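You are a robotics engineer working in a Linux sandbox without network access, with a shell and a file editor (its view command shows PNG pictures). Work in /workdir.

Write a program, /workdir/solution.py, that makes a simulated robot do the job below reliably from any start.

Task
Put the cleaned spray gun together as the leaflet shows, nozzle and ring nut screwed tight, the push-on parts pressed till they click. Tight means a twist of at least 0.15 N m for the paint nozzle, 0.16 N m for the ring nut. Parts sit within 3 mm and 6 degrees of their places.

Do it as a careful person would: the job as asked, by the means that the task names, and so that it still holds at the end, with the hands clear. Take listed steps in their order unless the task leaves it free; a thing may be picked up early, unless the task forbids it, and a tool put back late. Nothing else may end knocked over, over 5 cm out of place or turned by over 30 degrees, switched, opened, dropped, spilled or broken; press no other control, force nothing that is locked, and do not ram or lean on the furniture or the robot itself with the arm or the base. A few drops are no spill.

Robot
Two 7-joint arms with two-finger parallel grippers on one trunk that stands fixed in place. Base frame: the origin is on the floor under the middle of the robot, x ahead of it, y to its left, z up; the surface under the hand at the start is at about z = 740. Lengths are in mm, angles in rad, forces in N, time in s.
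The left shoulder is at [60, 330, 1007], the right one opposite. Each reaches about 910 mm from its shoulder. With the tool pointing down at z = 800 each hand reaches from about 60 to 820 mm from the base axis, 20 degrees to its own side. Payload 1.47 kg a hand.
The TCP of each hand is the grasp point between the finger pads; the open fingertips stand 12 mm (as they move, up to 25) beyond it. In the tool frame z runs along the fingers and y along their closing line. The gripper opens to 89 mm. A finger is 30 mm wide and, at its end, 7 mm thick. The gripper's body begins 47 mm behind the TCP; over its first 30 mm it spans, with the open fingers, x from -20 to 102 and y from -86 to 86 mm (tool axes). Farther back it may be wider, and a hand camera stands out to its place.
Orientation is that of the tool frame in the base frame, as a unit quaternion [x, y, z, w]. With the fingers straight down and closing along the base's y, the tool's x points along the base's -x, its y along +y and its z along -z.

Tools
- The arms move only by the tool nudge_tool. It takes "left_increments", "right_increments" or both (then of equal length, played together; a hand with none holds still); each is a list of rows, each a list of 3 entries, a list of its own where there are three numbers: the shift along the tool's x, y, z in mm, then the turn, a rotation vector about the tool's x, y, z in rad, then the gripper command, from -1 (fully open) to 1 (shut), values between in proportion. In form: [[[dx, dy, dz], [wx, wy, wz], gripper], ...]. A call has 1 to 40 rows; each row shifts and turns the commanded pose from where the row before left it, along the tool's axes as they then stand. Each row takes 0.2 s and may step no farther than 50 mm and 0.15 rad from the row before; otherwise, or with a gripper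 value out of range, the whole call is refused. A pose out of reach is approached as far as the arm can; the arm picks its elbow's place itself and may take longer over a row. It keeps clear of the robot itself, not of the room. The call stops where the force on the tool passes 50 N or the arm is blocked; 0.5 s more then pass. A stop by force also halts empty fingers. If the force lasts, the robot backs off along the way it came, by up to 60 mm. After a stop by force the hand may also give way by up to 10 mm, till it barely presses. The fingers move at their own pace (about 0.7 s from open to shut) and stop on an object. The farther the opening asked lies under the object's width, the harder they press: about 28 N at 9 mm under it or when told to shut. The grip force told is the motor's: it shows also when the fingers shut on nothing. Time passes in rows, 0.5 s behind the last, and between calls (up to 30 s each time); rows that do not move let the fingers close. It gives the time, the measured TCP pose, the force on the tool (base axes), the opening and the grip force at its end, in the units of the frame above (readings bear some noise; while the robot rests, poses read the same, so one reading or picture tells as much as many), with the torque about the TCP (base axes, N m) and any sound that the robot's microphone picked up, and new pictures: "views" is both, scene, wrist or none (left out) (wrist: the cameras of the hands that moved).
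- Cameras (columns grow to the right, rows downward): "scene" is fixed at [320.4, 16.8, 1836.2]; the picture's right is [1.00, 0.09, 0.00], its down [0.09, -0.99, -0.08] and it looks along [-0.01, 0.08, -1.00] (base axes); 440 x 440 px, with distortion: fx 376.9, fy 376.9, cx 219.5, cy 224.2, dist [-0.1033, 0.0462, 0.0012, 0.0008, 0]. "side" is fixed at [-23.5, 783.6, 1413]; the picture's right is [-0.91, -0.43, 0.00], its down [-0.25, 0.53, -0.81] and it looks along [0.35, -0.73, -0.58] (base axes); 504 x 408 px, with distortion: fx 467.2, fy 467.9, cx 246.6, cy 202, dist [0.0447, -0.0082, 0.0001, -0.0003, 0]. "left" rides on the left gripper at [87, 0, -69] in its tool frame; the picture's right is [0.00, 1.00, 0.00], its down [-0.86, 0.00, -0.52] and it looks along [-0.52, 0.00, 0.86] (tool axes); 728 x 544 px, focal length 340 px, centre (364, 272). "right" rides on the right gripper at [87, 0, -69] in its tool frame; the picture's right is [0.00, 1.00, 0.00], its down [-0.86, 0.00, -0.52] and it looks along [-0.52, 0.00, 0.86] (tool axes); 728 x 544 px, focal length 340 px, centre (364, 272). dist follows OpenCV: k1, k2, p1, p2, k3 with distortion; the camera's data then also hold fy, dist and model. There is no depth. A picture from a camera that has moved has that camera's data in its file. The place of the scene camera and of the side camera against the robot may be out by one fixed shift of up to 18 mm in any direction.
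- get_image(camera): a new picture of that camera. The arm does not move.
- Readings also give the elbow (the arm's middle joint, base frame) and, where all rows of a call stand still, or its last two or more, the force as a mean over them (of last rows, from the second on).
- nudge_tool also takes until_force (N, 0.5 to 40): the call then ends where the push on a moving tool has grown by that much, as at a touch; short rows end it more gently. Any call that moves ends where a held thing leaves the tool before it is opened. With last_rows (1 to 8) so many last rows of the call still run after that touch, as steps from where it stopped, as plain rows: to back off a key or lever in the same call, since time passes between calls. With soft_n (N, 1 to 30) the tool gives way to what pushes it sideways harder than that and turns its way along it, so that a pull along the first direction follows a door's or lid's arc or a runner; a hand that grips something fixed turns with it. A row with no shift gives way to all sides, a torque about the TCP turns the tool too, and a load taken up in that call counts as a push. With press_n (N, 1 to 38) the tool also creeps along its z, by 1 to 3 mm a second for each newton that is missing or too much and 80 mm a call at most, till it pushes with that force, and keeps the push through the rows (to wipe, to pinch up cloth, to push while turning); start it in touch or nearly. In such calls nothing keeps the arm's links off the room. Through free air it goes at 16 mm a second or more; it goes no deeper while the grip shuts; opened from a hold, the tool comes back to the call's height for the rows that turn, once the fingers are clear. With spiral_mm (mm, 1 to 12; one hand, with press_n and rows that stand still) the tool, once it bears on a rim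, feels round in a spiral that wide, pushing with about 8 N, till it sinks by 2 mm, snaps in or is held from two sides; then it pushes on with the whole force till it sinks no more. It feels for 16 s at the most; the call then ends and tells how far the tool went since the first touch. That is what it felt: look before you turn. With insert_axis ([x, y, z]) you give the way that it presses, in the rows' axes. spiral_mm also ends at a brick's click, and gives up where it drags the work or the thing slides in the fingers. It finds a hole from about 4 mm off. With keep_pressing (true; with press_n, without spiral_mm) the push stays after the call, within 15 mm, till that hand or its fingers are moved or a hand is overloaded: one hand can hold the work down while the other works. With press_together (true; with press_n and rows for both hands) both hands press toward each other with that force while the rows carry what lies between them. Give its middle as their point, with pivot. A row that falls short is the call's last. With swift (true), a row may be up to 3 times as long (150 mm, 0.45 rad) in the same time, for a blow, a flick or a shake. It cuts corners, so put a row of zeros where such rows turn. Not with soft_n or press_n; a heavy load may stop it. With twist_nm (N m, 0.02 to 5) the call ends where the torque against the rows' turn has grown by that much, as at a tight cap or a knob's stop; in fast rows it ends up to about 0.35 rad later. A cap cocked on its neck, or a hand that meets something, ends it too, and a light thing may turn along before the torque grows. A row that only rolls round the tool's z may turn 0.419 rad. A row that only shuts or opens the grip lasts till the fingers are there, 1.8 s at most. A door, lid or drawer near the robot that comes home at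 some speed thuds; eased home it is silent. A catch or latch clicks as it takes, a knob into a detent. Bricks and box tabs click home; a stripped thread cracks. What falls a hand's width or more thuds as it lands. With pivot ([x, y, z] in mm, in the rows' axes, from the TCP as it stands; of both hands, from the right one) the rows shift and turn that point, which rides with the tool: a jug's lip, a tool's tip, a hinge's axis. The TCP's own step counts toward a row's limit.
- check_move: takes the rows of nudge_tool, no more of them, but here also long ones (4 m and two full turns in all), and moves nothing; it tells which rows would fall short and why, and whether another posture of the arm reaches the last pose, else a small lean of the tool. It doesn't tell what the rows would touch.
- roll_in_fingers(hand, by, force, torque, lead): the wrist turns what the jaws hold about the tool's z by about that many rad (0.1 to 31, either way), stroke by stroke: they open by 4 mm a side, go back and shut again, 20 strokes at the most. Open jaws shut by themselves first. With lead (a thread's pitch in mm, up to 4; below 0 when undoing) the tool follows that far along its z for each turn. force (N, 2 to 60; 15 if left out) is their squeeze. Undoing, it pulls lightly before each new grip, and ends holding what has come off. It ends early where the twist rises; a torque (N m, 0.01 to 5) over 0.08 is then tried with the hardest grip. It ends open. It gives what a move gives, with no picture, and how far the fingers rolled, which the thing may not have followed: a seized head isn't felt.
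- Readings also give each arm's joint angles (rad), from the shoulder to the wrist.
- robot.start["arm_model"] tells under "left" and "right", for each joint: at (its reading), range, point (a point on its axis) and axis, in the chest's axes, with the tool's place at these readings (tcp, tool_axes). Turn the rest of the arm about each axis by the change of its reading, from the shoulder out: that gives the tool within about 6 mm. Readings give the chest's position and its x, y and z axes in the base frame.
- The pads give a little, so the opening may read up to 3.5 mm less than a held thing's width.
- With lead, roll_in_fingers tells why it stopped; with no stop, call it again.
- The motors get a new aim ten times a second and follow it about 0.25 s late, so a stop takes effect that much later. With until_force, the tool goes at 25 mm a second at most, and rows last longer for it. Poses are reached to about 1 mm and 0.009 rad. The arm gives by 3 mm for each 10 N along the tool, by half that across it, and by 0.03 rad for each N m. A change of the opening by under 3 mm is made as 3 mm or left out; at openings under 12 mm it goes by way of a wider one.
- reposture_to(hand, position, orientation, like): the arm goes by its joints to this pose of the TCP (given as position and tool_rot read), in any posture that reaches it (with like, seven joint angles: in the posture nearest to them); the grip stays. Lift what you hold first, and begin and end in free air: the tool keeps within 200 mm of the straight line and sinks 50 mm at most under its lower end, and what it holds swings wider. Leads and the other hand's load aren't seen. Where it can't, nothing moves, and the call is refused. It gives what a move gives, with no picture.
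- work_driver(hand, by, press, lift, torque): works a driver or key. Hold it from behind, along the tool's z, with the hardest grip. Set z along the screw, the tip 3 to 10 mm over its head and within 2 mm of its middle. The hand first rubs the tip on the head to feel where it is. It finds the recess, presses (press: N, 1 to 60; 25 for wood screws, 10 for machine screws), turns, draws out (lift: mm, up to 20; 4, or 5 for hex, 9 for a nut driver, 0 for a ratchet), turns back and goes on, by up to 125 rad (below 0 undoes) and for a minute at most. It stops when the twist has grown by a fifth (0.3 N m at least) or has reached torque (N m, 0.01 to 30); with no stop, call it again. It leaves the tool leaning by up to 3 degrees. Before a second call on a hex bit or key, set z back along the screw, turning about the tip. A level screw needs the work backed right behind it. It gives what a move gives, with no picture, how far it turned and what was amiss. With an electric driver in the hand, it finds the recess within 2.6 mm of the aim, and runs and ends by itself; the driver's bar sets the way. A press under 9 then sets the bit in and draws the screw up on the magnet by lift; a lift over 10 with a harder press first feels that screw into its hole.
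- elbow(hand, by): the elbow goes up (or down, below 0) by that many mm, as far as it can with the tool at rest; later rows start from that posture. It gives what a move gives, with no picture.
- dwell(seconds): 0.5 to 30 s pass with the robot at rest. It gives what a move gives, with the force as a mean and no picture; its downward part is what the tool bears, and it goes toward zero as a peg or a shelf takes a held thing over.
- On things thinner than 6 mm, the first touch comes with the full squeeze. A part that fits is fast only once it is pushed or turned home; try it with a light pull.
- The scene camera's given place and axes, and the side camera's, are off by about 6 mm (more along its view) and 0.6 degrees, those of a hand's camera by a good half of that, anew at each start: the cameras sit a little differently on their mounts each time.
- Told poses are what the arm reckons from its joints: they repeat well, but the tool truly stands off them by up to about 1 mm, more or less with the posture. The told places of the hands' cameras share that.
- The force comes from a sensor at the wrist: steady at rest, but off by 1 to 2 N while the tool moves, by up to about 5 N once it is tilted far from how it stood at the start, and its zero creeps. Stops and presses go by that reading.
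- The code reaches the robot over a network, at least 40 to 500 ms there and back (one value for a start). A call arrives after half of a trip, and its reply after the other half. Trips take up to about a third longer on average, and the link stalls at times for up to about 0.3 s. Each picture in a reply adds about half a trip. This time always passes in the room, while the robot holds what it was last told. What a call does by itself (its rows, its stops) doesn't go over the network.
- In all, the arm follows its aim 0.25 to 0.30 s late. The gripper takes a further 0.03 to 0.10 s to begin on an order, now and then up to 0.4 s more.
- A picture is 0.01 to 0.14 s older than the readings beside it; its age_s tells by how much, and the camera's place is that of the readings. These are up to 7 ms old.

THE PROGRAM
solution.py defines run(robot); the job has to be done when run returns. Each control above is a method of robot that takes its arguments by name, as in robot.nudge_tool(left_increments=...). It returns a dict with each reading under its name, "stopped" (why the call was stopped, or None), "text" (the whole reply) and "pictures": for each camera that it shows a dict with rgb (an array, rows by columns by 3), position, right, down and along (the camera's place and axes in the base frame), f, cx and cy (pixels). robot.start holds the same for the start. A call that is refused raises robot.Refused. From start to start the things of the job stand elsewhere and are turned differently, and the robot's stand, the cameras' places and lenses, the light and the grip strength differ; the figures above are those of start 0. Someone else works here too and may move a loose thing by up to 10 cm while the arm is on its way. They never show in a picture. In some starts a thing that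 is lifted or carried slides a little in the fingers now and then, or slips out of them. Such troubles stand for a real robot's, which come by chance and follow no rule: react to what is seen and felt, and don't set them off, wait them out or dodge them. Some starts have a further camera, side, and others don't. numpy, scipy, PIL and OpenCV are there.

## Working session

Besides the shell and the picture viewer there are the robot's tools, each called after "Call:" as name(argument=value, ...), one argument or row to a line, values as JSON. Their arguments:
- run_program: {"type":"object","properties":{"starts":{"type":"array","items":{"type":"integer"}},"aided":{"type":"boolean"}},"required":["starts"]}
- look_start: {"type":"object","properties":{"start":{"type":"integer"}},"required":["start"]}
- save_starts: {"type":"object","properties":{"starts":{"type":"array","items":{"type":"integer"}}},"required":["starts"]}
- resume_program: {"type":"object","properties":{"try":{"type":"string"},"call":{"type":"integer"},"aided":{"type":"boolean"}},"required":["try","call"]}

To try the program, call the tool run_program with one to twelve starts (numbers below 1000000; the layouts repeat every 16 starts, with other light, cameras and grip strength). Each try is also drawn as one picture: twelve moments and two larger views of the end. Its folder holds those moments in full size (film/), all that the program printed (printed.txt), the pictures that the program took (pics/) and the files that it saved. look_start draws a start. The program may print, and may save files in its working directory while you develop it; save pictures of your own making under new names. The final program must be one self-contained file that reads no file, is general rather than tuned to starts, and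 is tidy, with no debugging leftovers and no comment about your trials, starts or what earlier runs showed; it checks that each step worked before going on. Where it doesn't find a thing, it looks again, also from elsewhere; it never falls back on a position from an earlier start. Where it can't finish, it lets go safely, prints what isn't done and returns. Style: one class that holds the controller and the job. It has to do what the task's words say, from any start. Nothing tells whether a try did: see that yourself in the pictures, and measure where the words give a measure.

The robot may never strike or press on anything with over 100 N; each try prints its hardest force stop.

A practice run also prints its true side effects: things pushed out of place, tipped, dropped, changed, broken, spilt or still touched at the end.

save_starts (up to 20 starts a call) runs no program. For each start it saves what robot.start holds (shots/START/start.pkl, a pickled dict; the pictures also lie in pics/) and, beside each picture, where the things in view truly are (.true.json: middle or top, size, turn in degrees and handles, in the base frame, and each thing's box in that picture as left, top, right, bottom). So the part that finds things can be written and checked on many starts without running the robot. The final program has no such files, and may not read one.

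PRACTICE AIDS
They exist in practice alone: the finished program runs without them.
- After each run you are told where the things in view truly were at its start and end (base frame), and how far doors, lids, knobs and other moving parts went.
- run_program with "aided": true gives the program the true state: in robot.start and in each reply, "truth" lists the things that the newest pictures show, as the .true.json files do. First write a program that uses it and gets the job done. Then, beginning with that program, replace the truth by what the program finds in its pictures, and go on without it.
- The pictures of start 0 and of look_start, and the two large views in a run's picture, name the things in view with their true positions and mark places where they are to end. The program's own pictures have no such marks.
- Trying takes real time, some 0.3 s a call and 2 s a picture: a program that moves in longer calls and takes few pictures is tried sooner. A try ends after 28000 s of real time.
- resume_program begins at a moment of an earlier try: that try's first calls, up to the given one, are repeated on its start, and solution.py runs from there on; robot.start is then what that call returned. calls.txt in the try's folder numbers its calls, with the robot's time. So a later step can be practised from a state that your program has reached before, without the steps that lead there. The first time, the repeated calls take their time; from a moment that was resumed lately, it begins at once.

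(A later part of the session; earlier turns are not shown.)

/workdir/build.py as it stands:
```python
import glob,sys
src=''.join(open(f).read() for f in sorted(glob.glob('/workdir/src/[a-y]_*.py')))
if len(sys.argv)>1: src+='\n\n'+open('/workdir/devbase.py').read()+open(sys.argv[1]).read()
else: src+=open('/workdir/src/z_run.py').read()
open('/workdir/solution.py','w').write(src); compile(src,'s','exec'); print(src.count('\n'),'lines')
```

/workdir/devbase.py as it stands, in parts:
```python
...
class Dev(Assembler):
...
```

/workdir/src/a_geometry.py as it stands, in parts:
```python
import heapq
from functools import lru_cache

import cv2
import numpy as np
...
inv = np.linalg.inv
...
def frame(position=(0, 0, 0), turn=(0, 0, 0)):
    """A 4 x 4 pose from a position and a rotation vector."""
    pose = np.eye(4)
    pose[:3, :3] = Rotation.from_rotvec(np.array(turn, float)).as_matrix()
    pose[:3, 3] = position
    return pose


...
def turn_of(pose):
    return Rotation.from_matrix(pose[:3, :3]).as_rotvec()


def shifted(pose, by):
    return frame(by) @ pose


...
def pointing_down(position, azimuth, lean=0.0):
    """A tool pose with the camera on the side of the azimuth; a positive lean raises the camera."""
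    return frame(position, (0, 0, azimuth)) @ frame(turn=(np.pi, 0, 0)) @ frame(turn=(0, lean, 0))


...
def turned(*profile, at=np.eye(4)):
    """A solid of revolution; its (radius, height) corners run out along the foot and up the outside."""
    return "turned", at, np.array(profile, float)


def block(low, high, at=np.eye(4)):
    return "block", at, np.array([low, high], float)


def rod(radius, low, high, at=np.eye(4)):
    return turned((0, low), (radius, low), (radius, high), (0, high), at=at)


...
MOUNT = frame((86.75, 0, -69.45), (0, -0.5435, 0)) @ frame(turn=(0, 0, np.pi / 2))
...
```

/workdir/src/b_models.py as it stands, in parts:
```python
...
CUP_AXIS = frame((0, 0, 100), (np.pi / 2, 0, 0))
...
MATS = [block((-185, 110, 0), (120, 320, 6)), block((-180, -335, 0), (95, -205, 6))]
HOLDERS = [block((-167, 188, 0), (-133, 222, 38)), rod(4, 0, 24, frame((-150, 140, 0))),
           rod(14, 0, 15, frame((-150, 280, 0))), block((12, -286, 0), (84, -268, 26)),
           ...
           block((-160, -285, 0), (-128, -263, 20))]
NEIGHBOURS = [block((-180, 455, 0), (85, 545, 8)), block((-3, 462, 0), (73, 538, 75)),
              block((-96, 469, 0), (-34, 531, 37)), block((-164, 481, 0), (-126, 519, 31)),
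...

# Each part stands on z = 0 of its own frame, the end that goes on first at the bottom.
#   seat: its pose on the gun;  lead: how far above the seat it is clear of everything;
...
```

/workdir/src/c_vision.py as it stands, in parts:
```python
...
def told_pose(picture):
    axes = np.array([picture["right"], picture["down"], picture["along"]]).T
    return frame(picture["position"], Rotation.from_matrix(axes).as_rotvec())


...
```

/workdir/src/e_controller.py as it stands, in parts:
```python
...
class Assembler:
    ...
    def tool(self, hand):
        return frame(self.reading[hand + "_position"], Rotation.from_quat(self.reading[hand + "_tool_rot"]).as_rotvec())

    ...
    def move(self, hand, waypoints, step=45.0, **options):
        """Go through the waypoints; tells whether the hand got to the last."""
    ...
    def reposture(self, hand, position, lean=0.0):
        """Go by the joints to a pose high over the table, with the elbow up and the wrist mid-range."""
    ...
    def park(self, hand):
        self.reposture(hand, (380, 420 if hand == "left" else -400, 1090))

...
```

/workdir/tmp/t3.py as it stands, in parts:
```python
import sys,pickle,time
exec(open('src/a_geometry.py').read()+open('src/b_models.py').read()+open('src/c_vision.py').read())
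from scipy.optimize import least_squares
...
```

View /workdir/tmp/a.png

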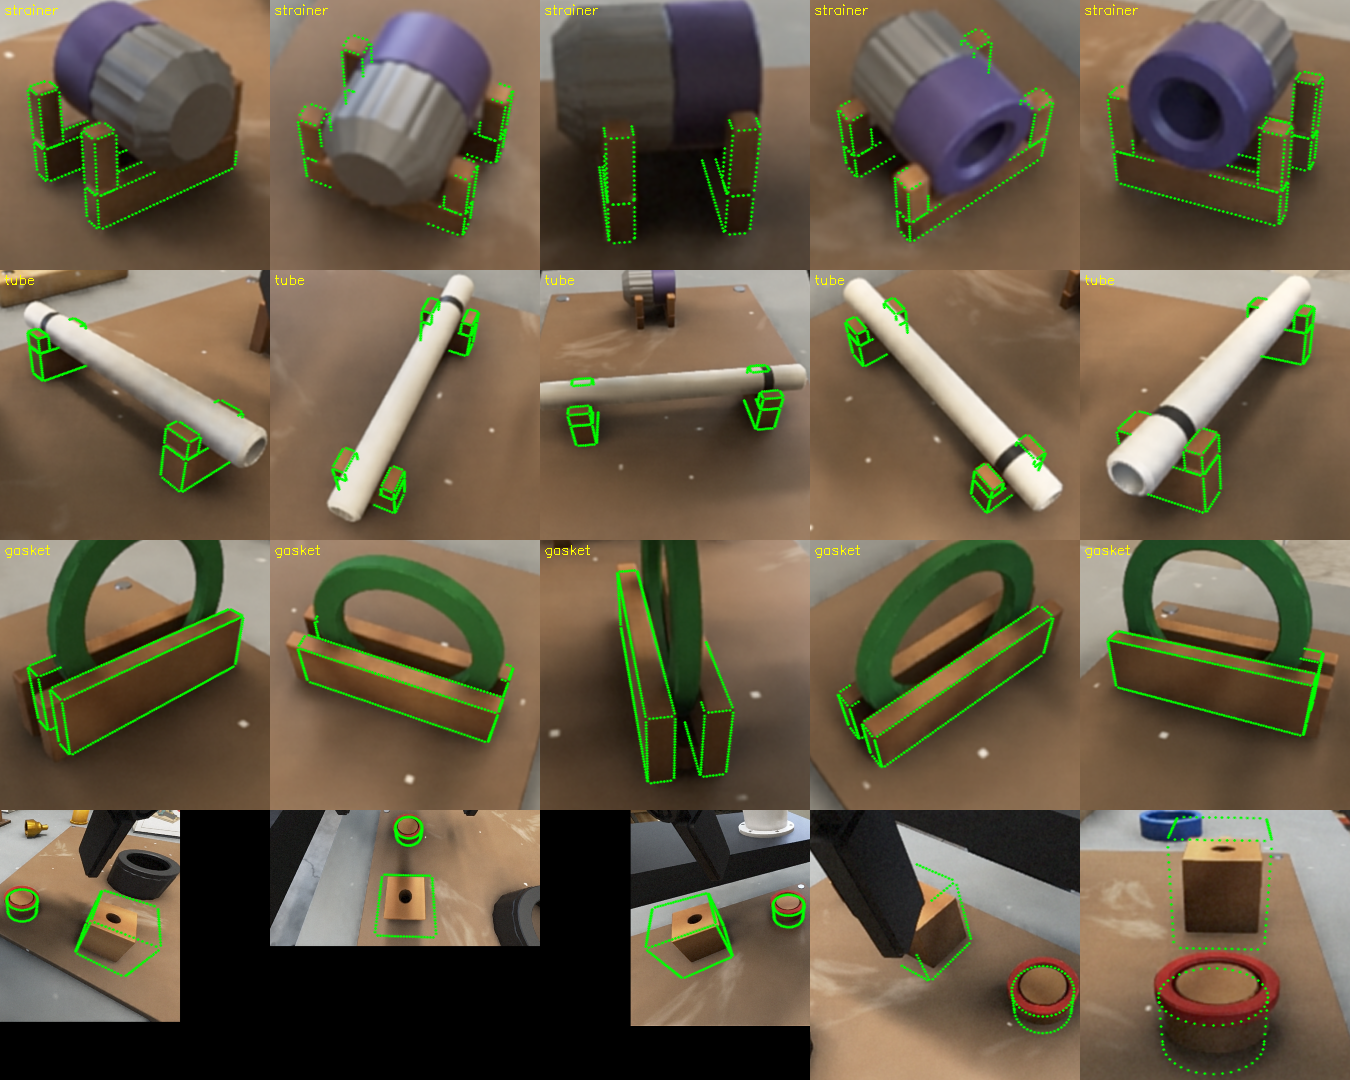

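```bash
cd /workdir; python3 - <<'E'
s=open('src/b_models.py').read()
a=s.index('HOLDERS = ');b=s.index('NEIGHBOURS')
s=s[:a]+'''HOLDERS = [block((-165, 190, 0), (-135, 220, 33)), rod(4, 0, 24, frame((-150, 140, 0))),
           rod(13.5, 0, 15, frame((-150, 280, 0))), block((13, -286.3, 0), (83, -268.3, 26))] + [
    block((x + side * inner, y - half, 0), (x + side * inner + side * 4, y + half, top))
    for x, places, inner, half, top in ((-60, (-235, -305), 5.8, 4, 23), (-144, (-263, -280), 11.4, 2, 24.5))
    for y in places for side in (-1, 1)]
'''+s[b:]
a=s.index('# Each part stands')
s=s[:a]+'''
class Part(NamedTuple):
    """A part stands on z = 0 of its own frame, with the end that goes on first at the bottom."""
    shape: list
    seat: np.ndarray    # its pose in the gun frame
    lead: float         # the way from where it is clear of the gun to the seat
    width: float        # the diameter that is gripped,
    zone: tuple         # and the heights between which it has it
    reach: float        # how near to the foot the fingers may come
    short: float = 0.0  # how far from the seat the fingers have to let go


PARTS = {
    "fan knob": Part(
        [turned((4.3, 0), (11.9, 0), (11.9, 14.3), (9.6, 16.8), (0, 16.8), (0, 11), (4.3, 11))],
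        frame((-56, 0, 70)), lead=10, width=23.7, zone=(1, 14), reach=4),
    "air filter": Part(
        [turned((0, 0.3), (11.8, 0.3), (11.8, 3), (11.8, 38.4), (11.8, 41.2), (0, 41.2))],
        frame((0, 60, 48)), lead=37, width=23.6, zone=(1, 41), reach=29, short=8.5),
    "filter cover": Part(
        [turned((15.3, 0), (18.95, 0), (18.95, 18.65), (17, 20.7), (0, 20.7), (0, 18), (15.3, 18))],
        frame((0, 60, 75)), lead=15, width=37.9, zone=(1, 18), reach=4),
    "valve spring": Part(
        [turned((4.7, 0), (6.05, 0), (6.05, 35.6), (4.7, 35.6))],
        frame((0, 0, 106)), lead=29, width=12.6, zone=(0, 36), reach=23, short=7.5),
    "valve stem": Part(
        [turned((0, 0), (2.5, 0), (3.45, 1), (3.45, 24.2), (6.5, 24.2), (6.5, 32.7), (2.4, 32.7), (2.4, 49), (0, 51))],
        frame((0, 0, 118)), lead=24, width=13, zone=(24, 33), reach=24),
    "nozzle seal": Part(
        [turned((11.55, 0.9), (12.25, 0.2), (15.25, 0.2), (15.95, 0.9), (15.95, 3.05), (15.25, 3.75), (12.25, 3.75),
                (11.55, 3.05))],
        frame((0, 0, 125)), lead=44, width=31.6, zone=(0.5, 3.5), reach=-3, short=4.5),
    "paint nozzle": Part(
        [turned((11.7, 0), (14.9, 0), (14.9, 13.6), (10.5, 24.3), (5, 30.3), (5, 40.3), (2.9, 42.2), (0, 42.2), (0, 9),
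                (11.7, 9))],
        frame((0, 0, 129)), lead=40, width=29.6, zone=(0.5, 13.5), reach=-3.5, short=1),
    "air baffle": Part(
        [turned((16.9, 0), (20.35, 0), (20.35, 11.8), (16.9, 11.8))],
        frame((0, 0, 125)), lead=46, width=40.9, zone=(0.5, 11.5), reach=2.5),
    "air cap": Part(
        [turned((16, 0), (20.5, 0), (20.5, 3.9), (17.75, 3.9), (17.75, 29.9), (6, 29.9), (6, 26), (16, 26)),
         block((9.4, -3.75, 29.9), (16.2, 3.75, 41.4)), block((-16.2, -3.75, 29.9), (-9.4, 3.75, 41.4))],
        frame((0, 0, 137), (0, 0, np.pi / 2)), lead=34, width=35.5, zone=(5, 29), reach=12),
    "ring nut": Part(
        [turned((22, 0), (26.65, 0), (26.65, 28.5), (18.35, 28.5), (18.35, 25), (22, 25))],
        frame((0, 0, 116)), lead=63, width=53.4, zone=(1, 25), reach=8),
    "cup gasket": Part(
        [turned((20.8, 0.4), (28.95, 0.4), (28.95, 4.6), (20.8, 4.6))],
        CUP_AXIS @ frame((0, 0, 72)), lead=12, width=57.9, zone=(0.5, 4.5), reach=-1.5, short=2.5),
    "suction tube": Part(
        [turned((3, 0.4), (5.05, 0.4), (5.05, 13.1), (5.05, 16.8), (5.05, 99.6), (3, 99.6))],
        CUP_AXIS @ frame((0, 0, 71)), lead=13, width=10.1, zone=(28, 58), reach=25),
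    "tube strainer": Part(
        [turned((6.5, 0), (9.5, 0), (10.5, 1), (10.5, 12.5), (10.5, 24.1), (6.5, 28.1), (0, 28.1), (0, 12), (5.5, 12),
                (5.5, 1))],
        CUP_AXIS @ frame((0, 0, 159)), lead=12, width=21, zone=(1, 24), reach=-20),
}
'''
open('src/b_models.py','w').write(s)
s=open('src/a_geometry.py').read()
s=s.replace("from functools import lru_cache\n","from functools import lru_cache\nfrom typing import NamedTuple\n")
s=s.replace('''    return "block", at, np.array([low, high], float)''','''    return "block", at, np.sort(np.array([low, high], float), 0)''')
open('src/a_geometry.py','w').write(s)
E
cat > tmp/d3.py <<'E'
def run(robot):
    j=Dev(robot);j.verbose=False
    h='left'
    j.park('right');j.reposture(h,(450,100,1000))
    def cam():
        p=robot.get_image(camera=h)['pictures'][h];return told_pose(p)@inv(MOUNT)
    def go(d,**k):
        j.move(h,[shifted(j.aim[h],d)],**k);c=cam()
        print(np.array(d,float),k,'cam-aim',c[:3,3]-j.aim[h][:3,3],turn_of(c@inv(j.aim[h]))*1000,'read-aim',j.tool(h)[:3,3]-j.aim[h][:3,3],j.reading['time'])
    go((0,0,0))
    for a in (0,2.0):
        j.move(h,[pointing_down((350,300,900),a)]);j.move(h,[pointing_down((450,100,1000),a)])
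        go((0,0,0));go((0,0,-30));go((0,0,0));go((0,0,-3));go((0.4,0,-2));go((0,0.4,-2));go((-1,0,-2));go((0,-1,-2))
        go((0,0,-10),until_force=3);go((0,0,-10),step=2);go((0,0,-10),step=1);go((0.3,0.3,-10),step=2,until_force=3)
        go((0,0,40));go((0,0,-2));go((0,10,0),step=2);go((0,10,0.3),step=2);go((0,2,0))
E
python3 build.py tmp/d3.py
```

```text
692 lines
```

Call:
run_program(
  starts=[3],
  aided=true,
)

```text
start 3: the program ran to its end; ended at 69 s after 76 calls; force stops 0; side effects: none; picture: runs/009_start3/film.png
truly, at the start (base frame, mm): valve spring middle [473.0, 211.0, 764.0], turned 81.0 degrees; valve stem middle [476.0, 99.0, 772.0], turned 140.0 degrees; nozzle seal middle [325.0, 240.0, 757.0], turned -90.0 degrees; air baffle middle [362.0, 13.0, 746.0], turned -118.0 degrees; air cap middle [646.0, 278.0, 761.0], turned 146.0 degrees; air filter middle [561.0, 201.0, 767.0], turned 96.0 degrees; paint nozzle middle [514.0, 323.0, 754.0], turned 43.0 degrees; ring nut middle [420.0, 153.0, 760.0], turned -85.0 degrees; filter cover middle [331.0, 357.0, 750.0], turned 12.0 degrees; fan knob middle [534.0, -13.0, 748.0], turned 62.0 degrees; cup gasket middle [523.0, -317.0, 775.0], turned -180.0 degrees; suction tube middle [414.0, -310.0, 763.0], turned 0.0 degrees; tube strainer middle [331.0, -314.0, 764.0], turned 180.0 degrees; flow cup middle [510.0, 460.0, 781.0], turned -90.0 degrees; paint sieve middle [410.0, 460.0, 762.0], turned -90.0 degrees; bubble level middle [330.0, 460.0, 759.0], turned -90.0 degrees
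truly, at the end (base frame, mm): valve spring middle [473.0, 211.0, 764.0], turned 81.0 degrees; valve stem middle [476.0, 99.0, 772.0], turned 140.0 degrees; nozzle seal middle [325.0, 240.0, 757.0], turned -90.0 degrees; air baffle middle [362.0, 13.0, 746.0], turned -118.0 degrees; air cap middle [646.0, 278.0, 761.0], turned 146.0 degrees; air filter middle [561.0, 201.0, 767.0], turned 96.0 degrees; paint nozzle middle [514.0, 323.0, 754.0], turned 43.0 degrees; ring nut middle [420.0, 153.0, 760.0], turned -85.0 degrees; filter cover middle [331.0, 357.0, 750.0], turned 12.0 degrees; fan knob middle [534.0, -13.0, 748.0], turned 62.0 degrees; cup gasket middle [523.0, -317.0, 775.0], turned -180.0 degrees; suction tube middle [414.0, -310.0, 763.0], turned 0.0 degrees; tube strainer middle [331.0, -314.0, 764.0], turned 180.0 degrees; leaflet middle [747.0, -39.0, 873.0], turned -84.0 degrees; flow cup middle [510.0, 460.0, 781.0], turned -90.0 degrees; bubble level middle [330.0, 460.0, 759.0], turned -90.0 degrees
```

```bash
cd /workdir; cat runs/009_start3/log.txt | tr -s ' '
```

```text
[0. 0. 0.] {} cam-aim [-1.69 -0.18 0.21] [-2.21 -3.36 -0.28] read-aim [-0.2 0.2 0.2] 8.3
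[0. 0. 0.] {} cam-aim [-1.1 -0.38 0.77] [-2.99 -7.83 4.33] read-aim [0.6 0.2 0.6] 13.2
[ 0. 0. -30.] {} cam-aim [-1.42 -0.55 0.4 ] [-2.98 -7.52 4. ] read-aim [ 0.6 -0.4 0.6] 14.4
[0. 0. 0.] {} cam-aim [-1.28 -0.42 0.74] [-3.41 -8.19 4.4 ] read-aim [ 0.5 -0.1 0.5] 15.5
[ 0. 0. -3.] {} cam-aim [-1.33 -0.27 0.71] [-2.97 -7.41 4.16] read-aim [ 0.3 -0.1 0.3] 16.7
[ 0.4 0. -2. ] {} cam-aim [-0.8 -0.37 0.67] [-2.75 -7.83 4.42] read-aim [0.9 0.1 0.3] 17.9
[ 0. 0.4 -2. ] {} cam-aim [-0.61 -0.78 0.68] [-3.09 -7.75 4.2 ] read-aim [ 1. -0.5 0.6] 19.0
[-1. 0. -2.] {} cam-aim [-1.07 -0.88 0.33] [-3.16 -8.33 4.1 ] read-aim [ 0.6 -0.6 0. ] 20.1
[ 0. -1. -2.] {} cam-aim [-0.99 -1.05 0.26] [-2.93 -8.01 4. ] read-aim [ 0.8 -0.6 0. ] 21.3
[ 0. 0. -10.] {'until_force': 3} cam-aim [-1.01 -0.66 0.48] [-3.02 -7.75 4.03] read-aim [ 0.5 -0.4 0.3] 22.7
[ 0. 0. -10.] {'step': 2} cam-aim [-0.9 -0.47 0.27] [-3.24 -7.83 4.01] read-aim [ 0.6 -0.1 0.3] 24.6
[ 0. 0. -10.] {'step': 1} cam-aim [-0.67 -0.58 0.44] [-3.33 -8.24 4.04] read-aim [ 1.1 -0.1 0.2] 27.6
[ 0.3 0.3 -10. ] {'step': 2, 'until_force': 3} cam-aim [-0.89 -0.68 0.56] [-3.14 -7.97 4.2 ] read-aim [ 0.8 -0.3 0.4] 29.7
[ 0. 0. 40.] {} cam-aim [-0.5 -1.3 0.45] [-3.61 -9.31 4.03] read-aim [ 1. -0.6 0.2] 30.9
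[ 0. 0. -2.] {} cam-aim [-0.62 -1.07 -0.1 ] [-2.89 -7.57 4.31] read-aim [ 0.8 -0.6 0. ] 32.0
[ 0. 10. 0.] {'step': 2} cam-aim [-0.87 -1.09 0.23] [-3.1 -8.3 4.32] read-aim [ 0.9 -0.5 0.2] 34.0
[ 0. 10. 0.3] {'step': 2} cam-aim [-1.42 -0.61 -0.11] [-3.39 -7.61 4.28] read-aim [ 0.3 -0.2 -0.4] 36.1
[0. 2. 0.] {} cam-aim [-0.39 -0.91 -0.14] [-3.24 -7.97 4.42] read-aim [ 1.4 -0.3 -0.5] 37.3
[0. 0. 0.] {} cam-aim [-0.64 -0.34 1.17] [-4.01 -2.84 3.35] read-aim [0.6 0.2 0.9] 43.9
[ 0. 0. -30.] {} cam-aim [-0.68 -0.57 0.98] [-4.26 -2.59 3.03] read-aim [0.7 0.2 0.5] 45.3
[0. 0. 0.] {} cam-aim [-0.64 -0.57 1.2 ] [-4.26 -3.15 3.03] read-aim [0.9 0.3 0.8] 46.4
[ 0. 0. -3.] {} cam-aim [-0.69 -0.7 1.11] [-4.56 -2.65 2.82] read-aim [0.8 0.1 0.7] 47.6
[ 0.4 0. -2. ] {} cam-aim [-0.24 -0.31 1.05] [-4.75 -3.35 2.89] read-aim [1.3 0. 0.6] 48.7
[ 0. 0.4 -2. ] {} cam-aim [-0.48 -0.56 0.98] [-4.11 -2.91 2.78] read-aim [ 1.1 -0.4 0.4] 49.9
[-1. 0. -2.] {} cam-aim [-0.33 -0.87 1.01] [-4.37 -3.22 3.09] read-aim [ 1.2 -0.4 0.8] 51.0
[ 0. -1. -2.] {} cam-aim [-0.57 -0.79 1.02] [-4.51 -2.99 2.78] read-aim [ 1.1 -0.3 0.6] 52.2
[ 0. 0. -10.] {'until_force': 3} cam-aim [-0.67 -0.21 1.13] [-4.84 -2.73 2.99] read-aim [0.8 0.1 0.5] 53.7
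[ 0. 0. -10.] {'step': 2} cam-aim [-0.58 -0.48 1.19] [-4.35 -2.73 2.93] read-aim [1. 0.1 0.6] 55.6
[ 0. 0. -10.] {'step': 1} cam-aim [-0.07 -0.08 1.3 ] [-4.28 -3.19 2.68] read-aim [1.5 0.5 0.7] 58.6
[ 0.3 0.3 -10. ] {'step': 2, 'until_force': 3} cam-aim [-0.2 -0.49 0.79] [-4.46 -2.5 2.85] read-aim [1.4 0.2 0.1] 60.8
[ 0. 0. 40.] {} cam-aim [-0.52 -0.2 1.01] [-4.79 -4.91 3.01] read-aim [1. 0.4 0.6] 61.9
[ 0. 0. -2.] {} cam-aim [-0. -0.38 0.78] [-4.21 -2.78 2.6 ] read-aim [1.5 0.3 0.4] 63.1
[ 0. 10. 0.] {'step': 2} cam-aim [-0.3 -0.47 0.72] [-4.42 -3.46 3.24] read-aim [ 1. -0.1 0.2] 65.0
[ 0. 10. 0.3] {'step': 2} cam-aim [-0.65 -0.87 0.81] [-4.44 -2.88 3.15] read-aim [ 0.8 -0.6 0.4] 67.2
[0. 2. 0.] {} cam-aim [-0.82 -0.96 1. ] [-4.33 -3. 3.38] read-aim [ 0.8 -0.6 0.2] 68.3
```

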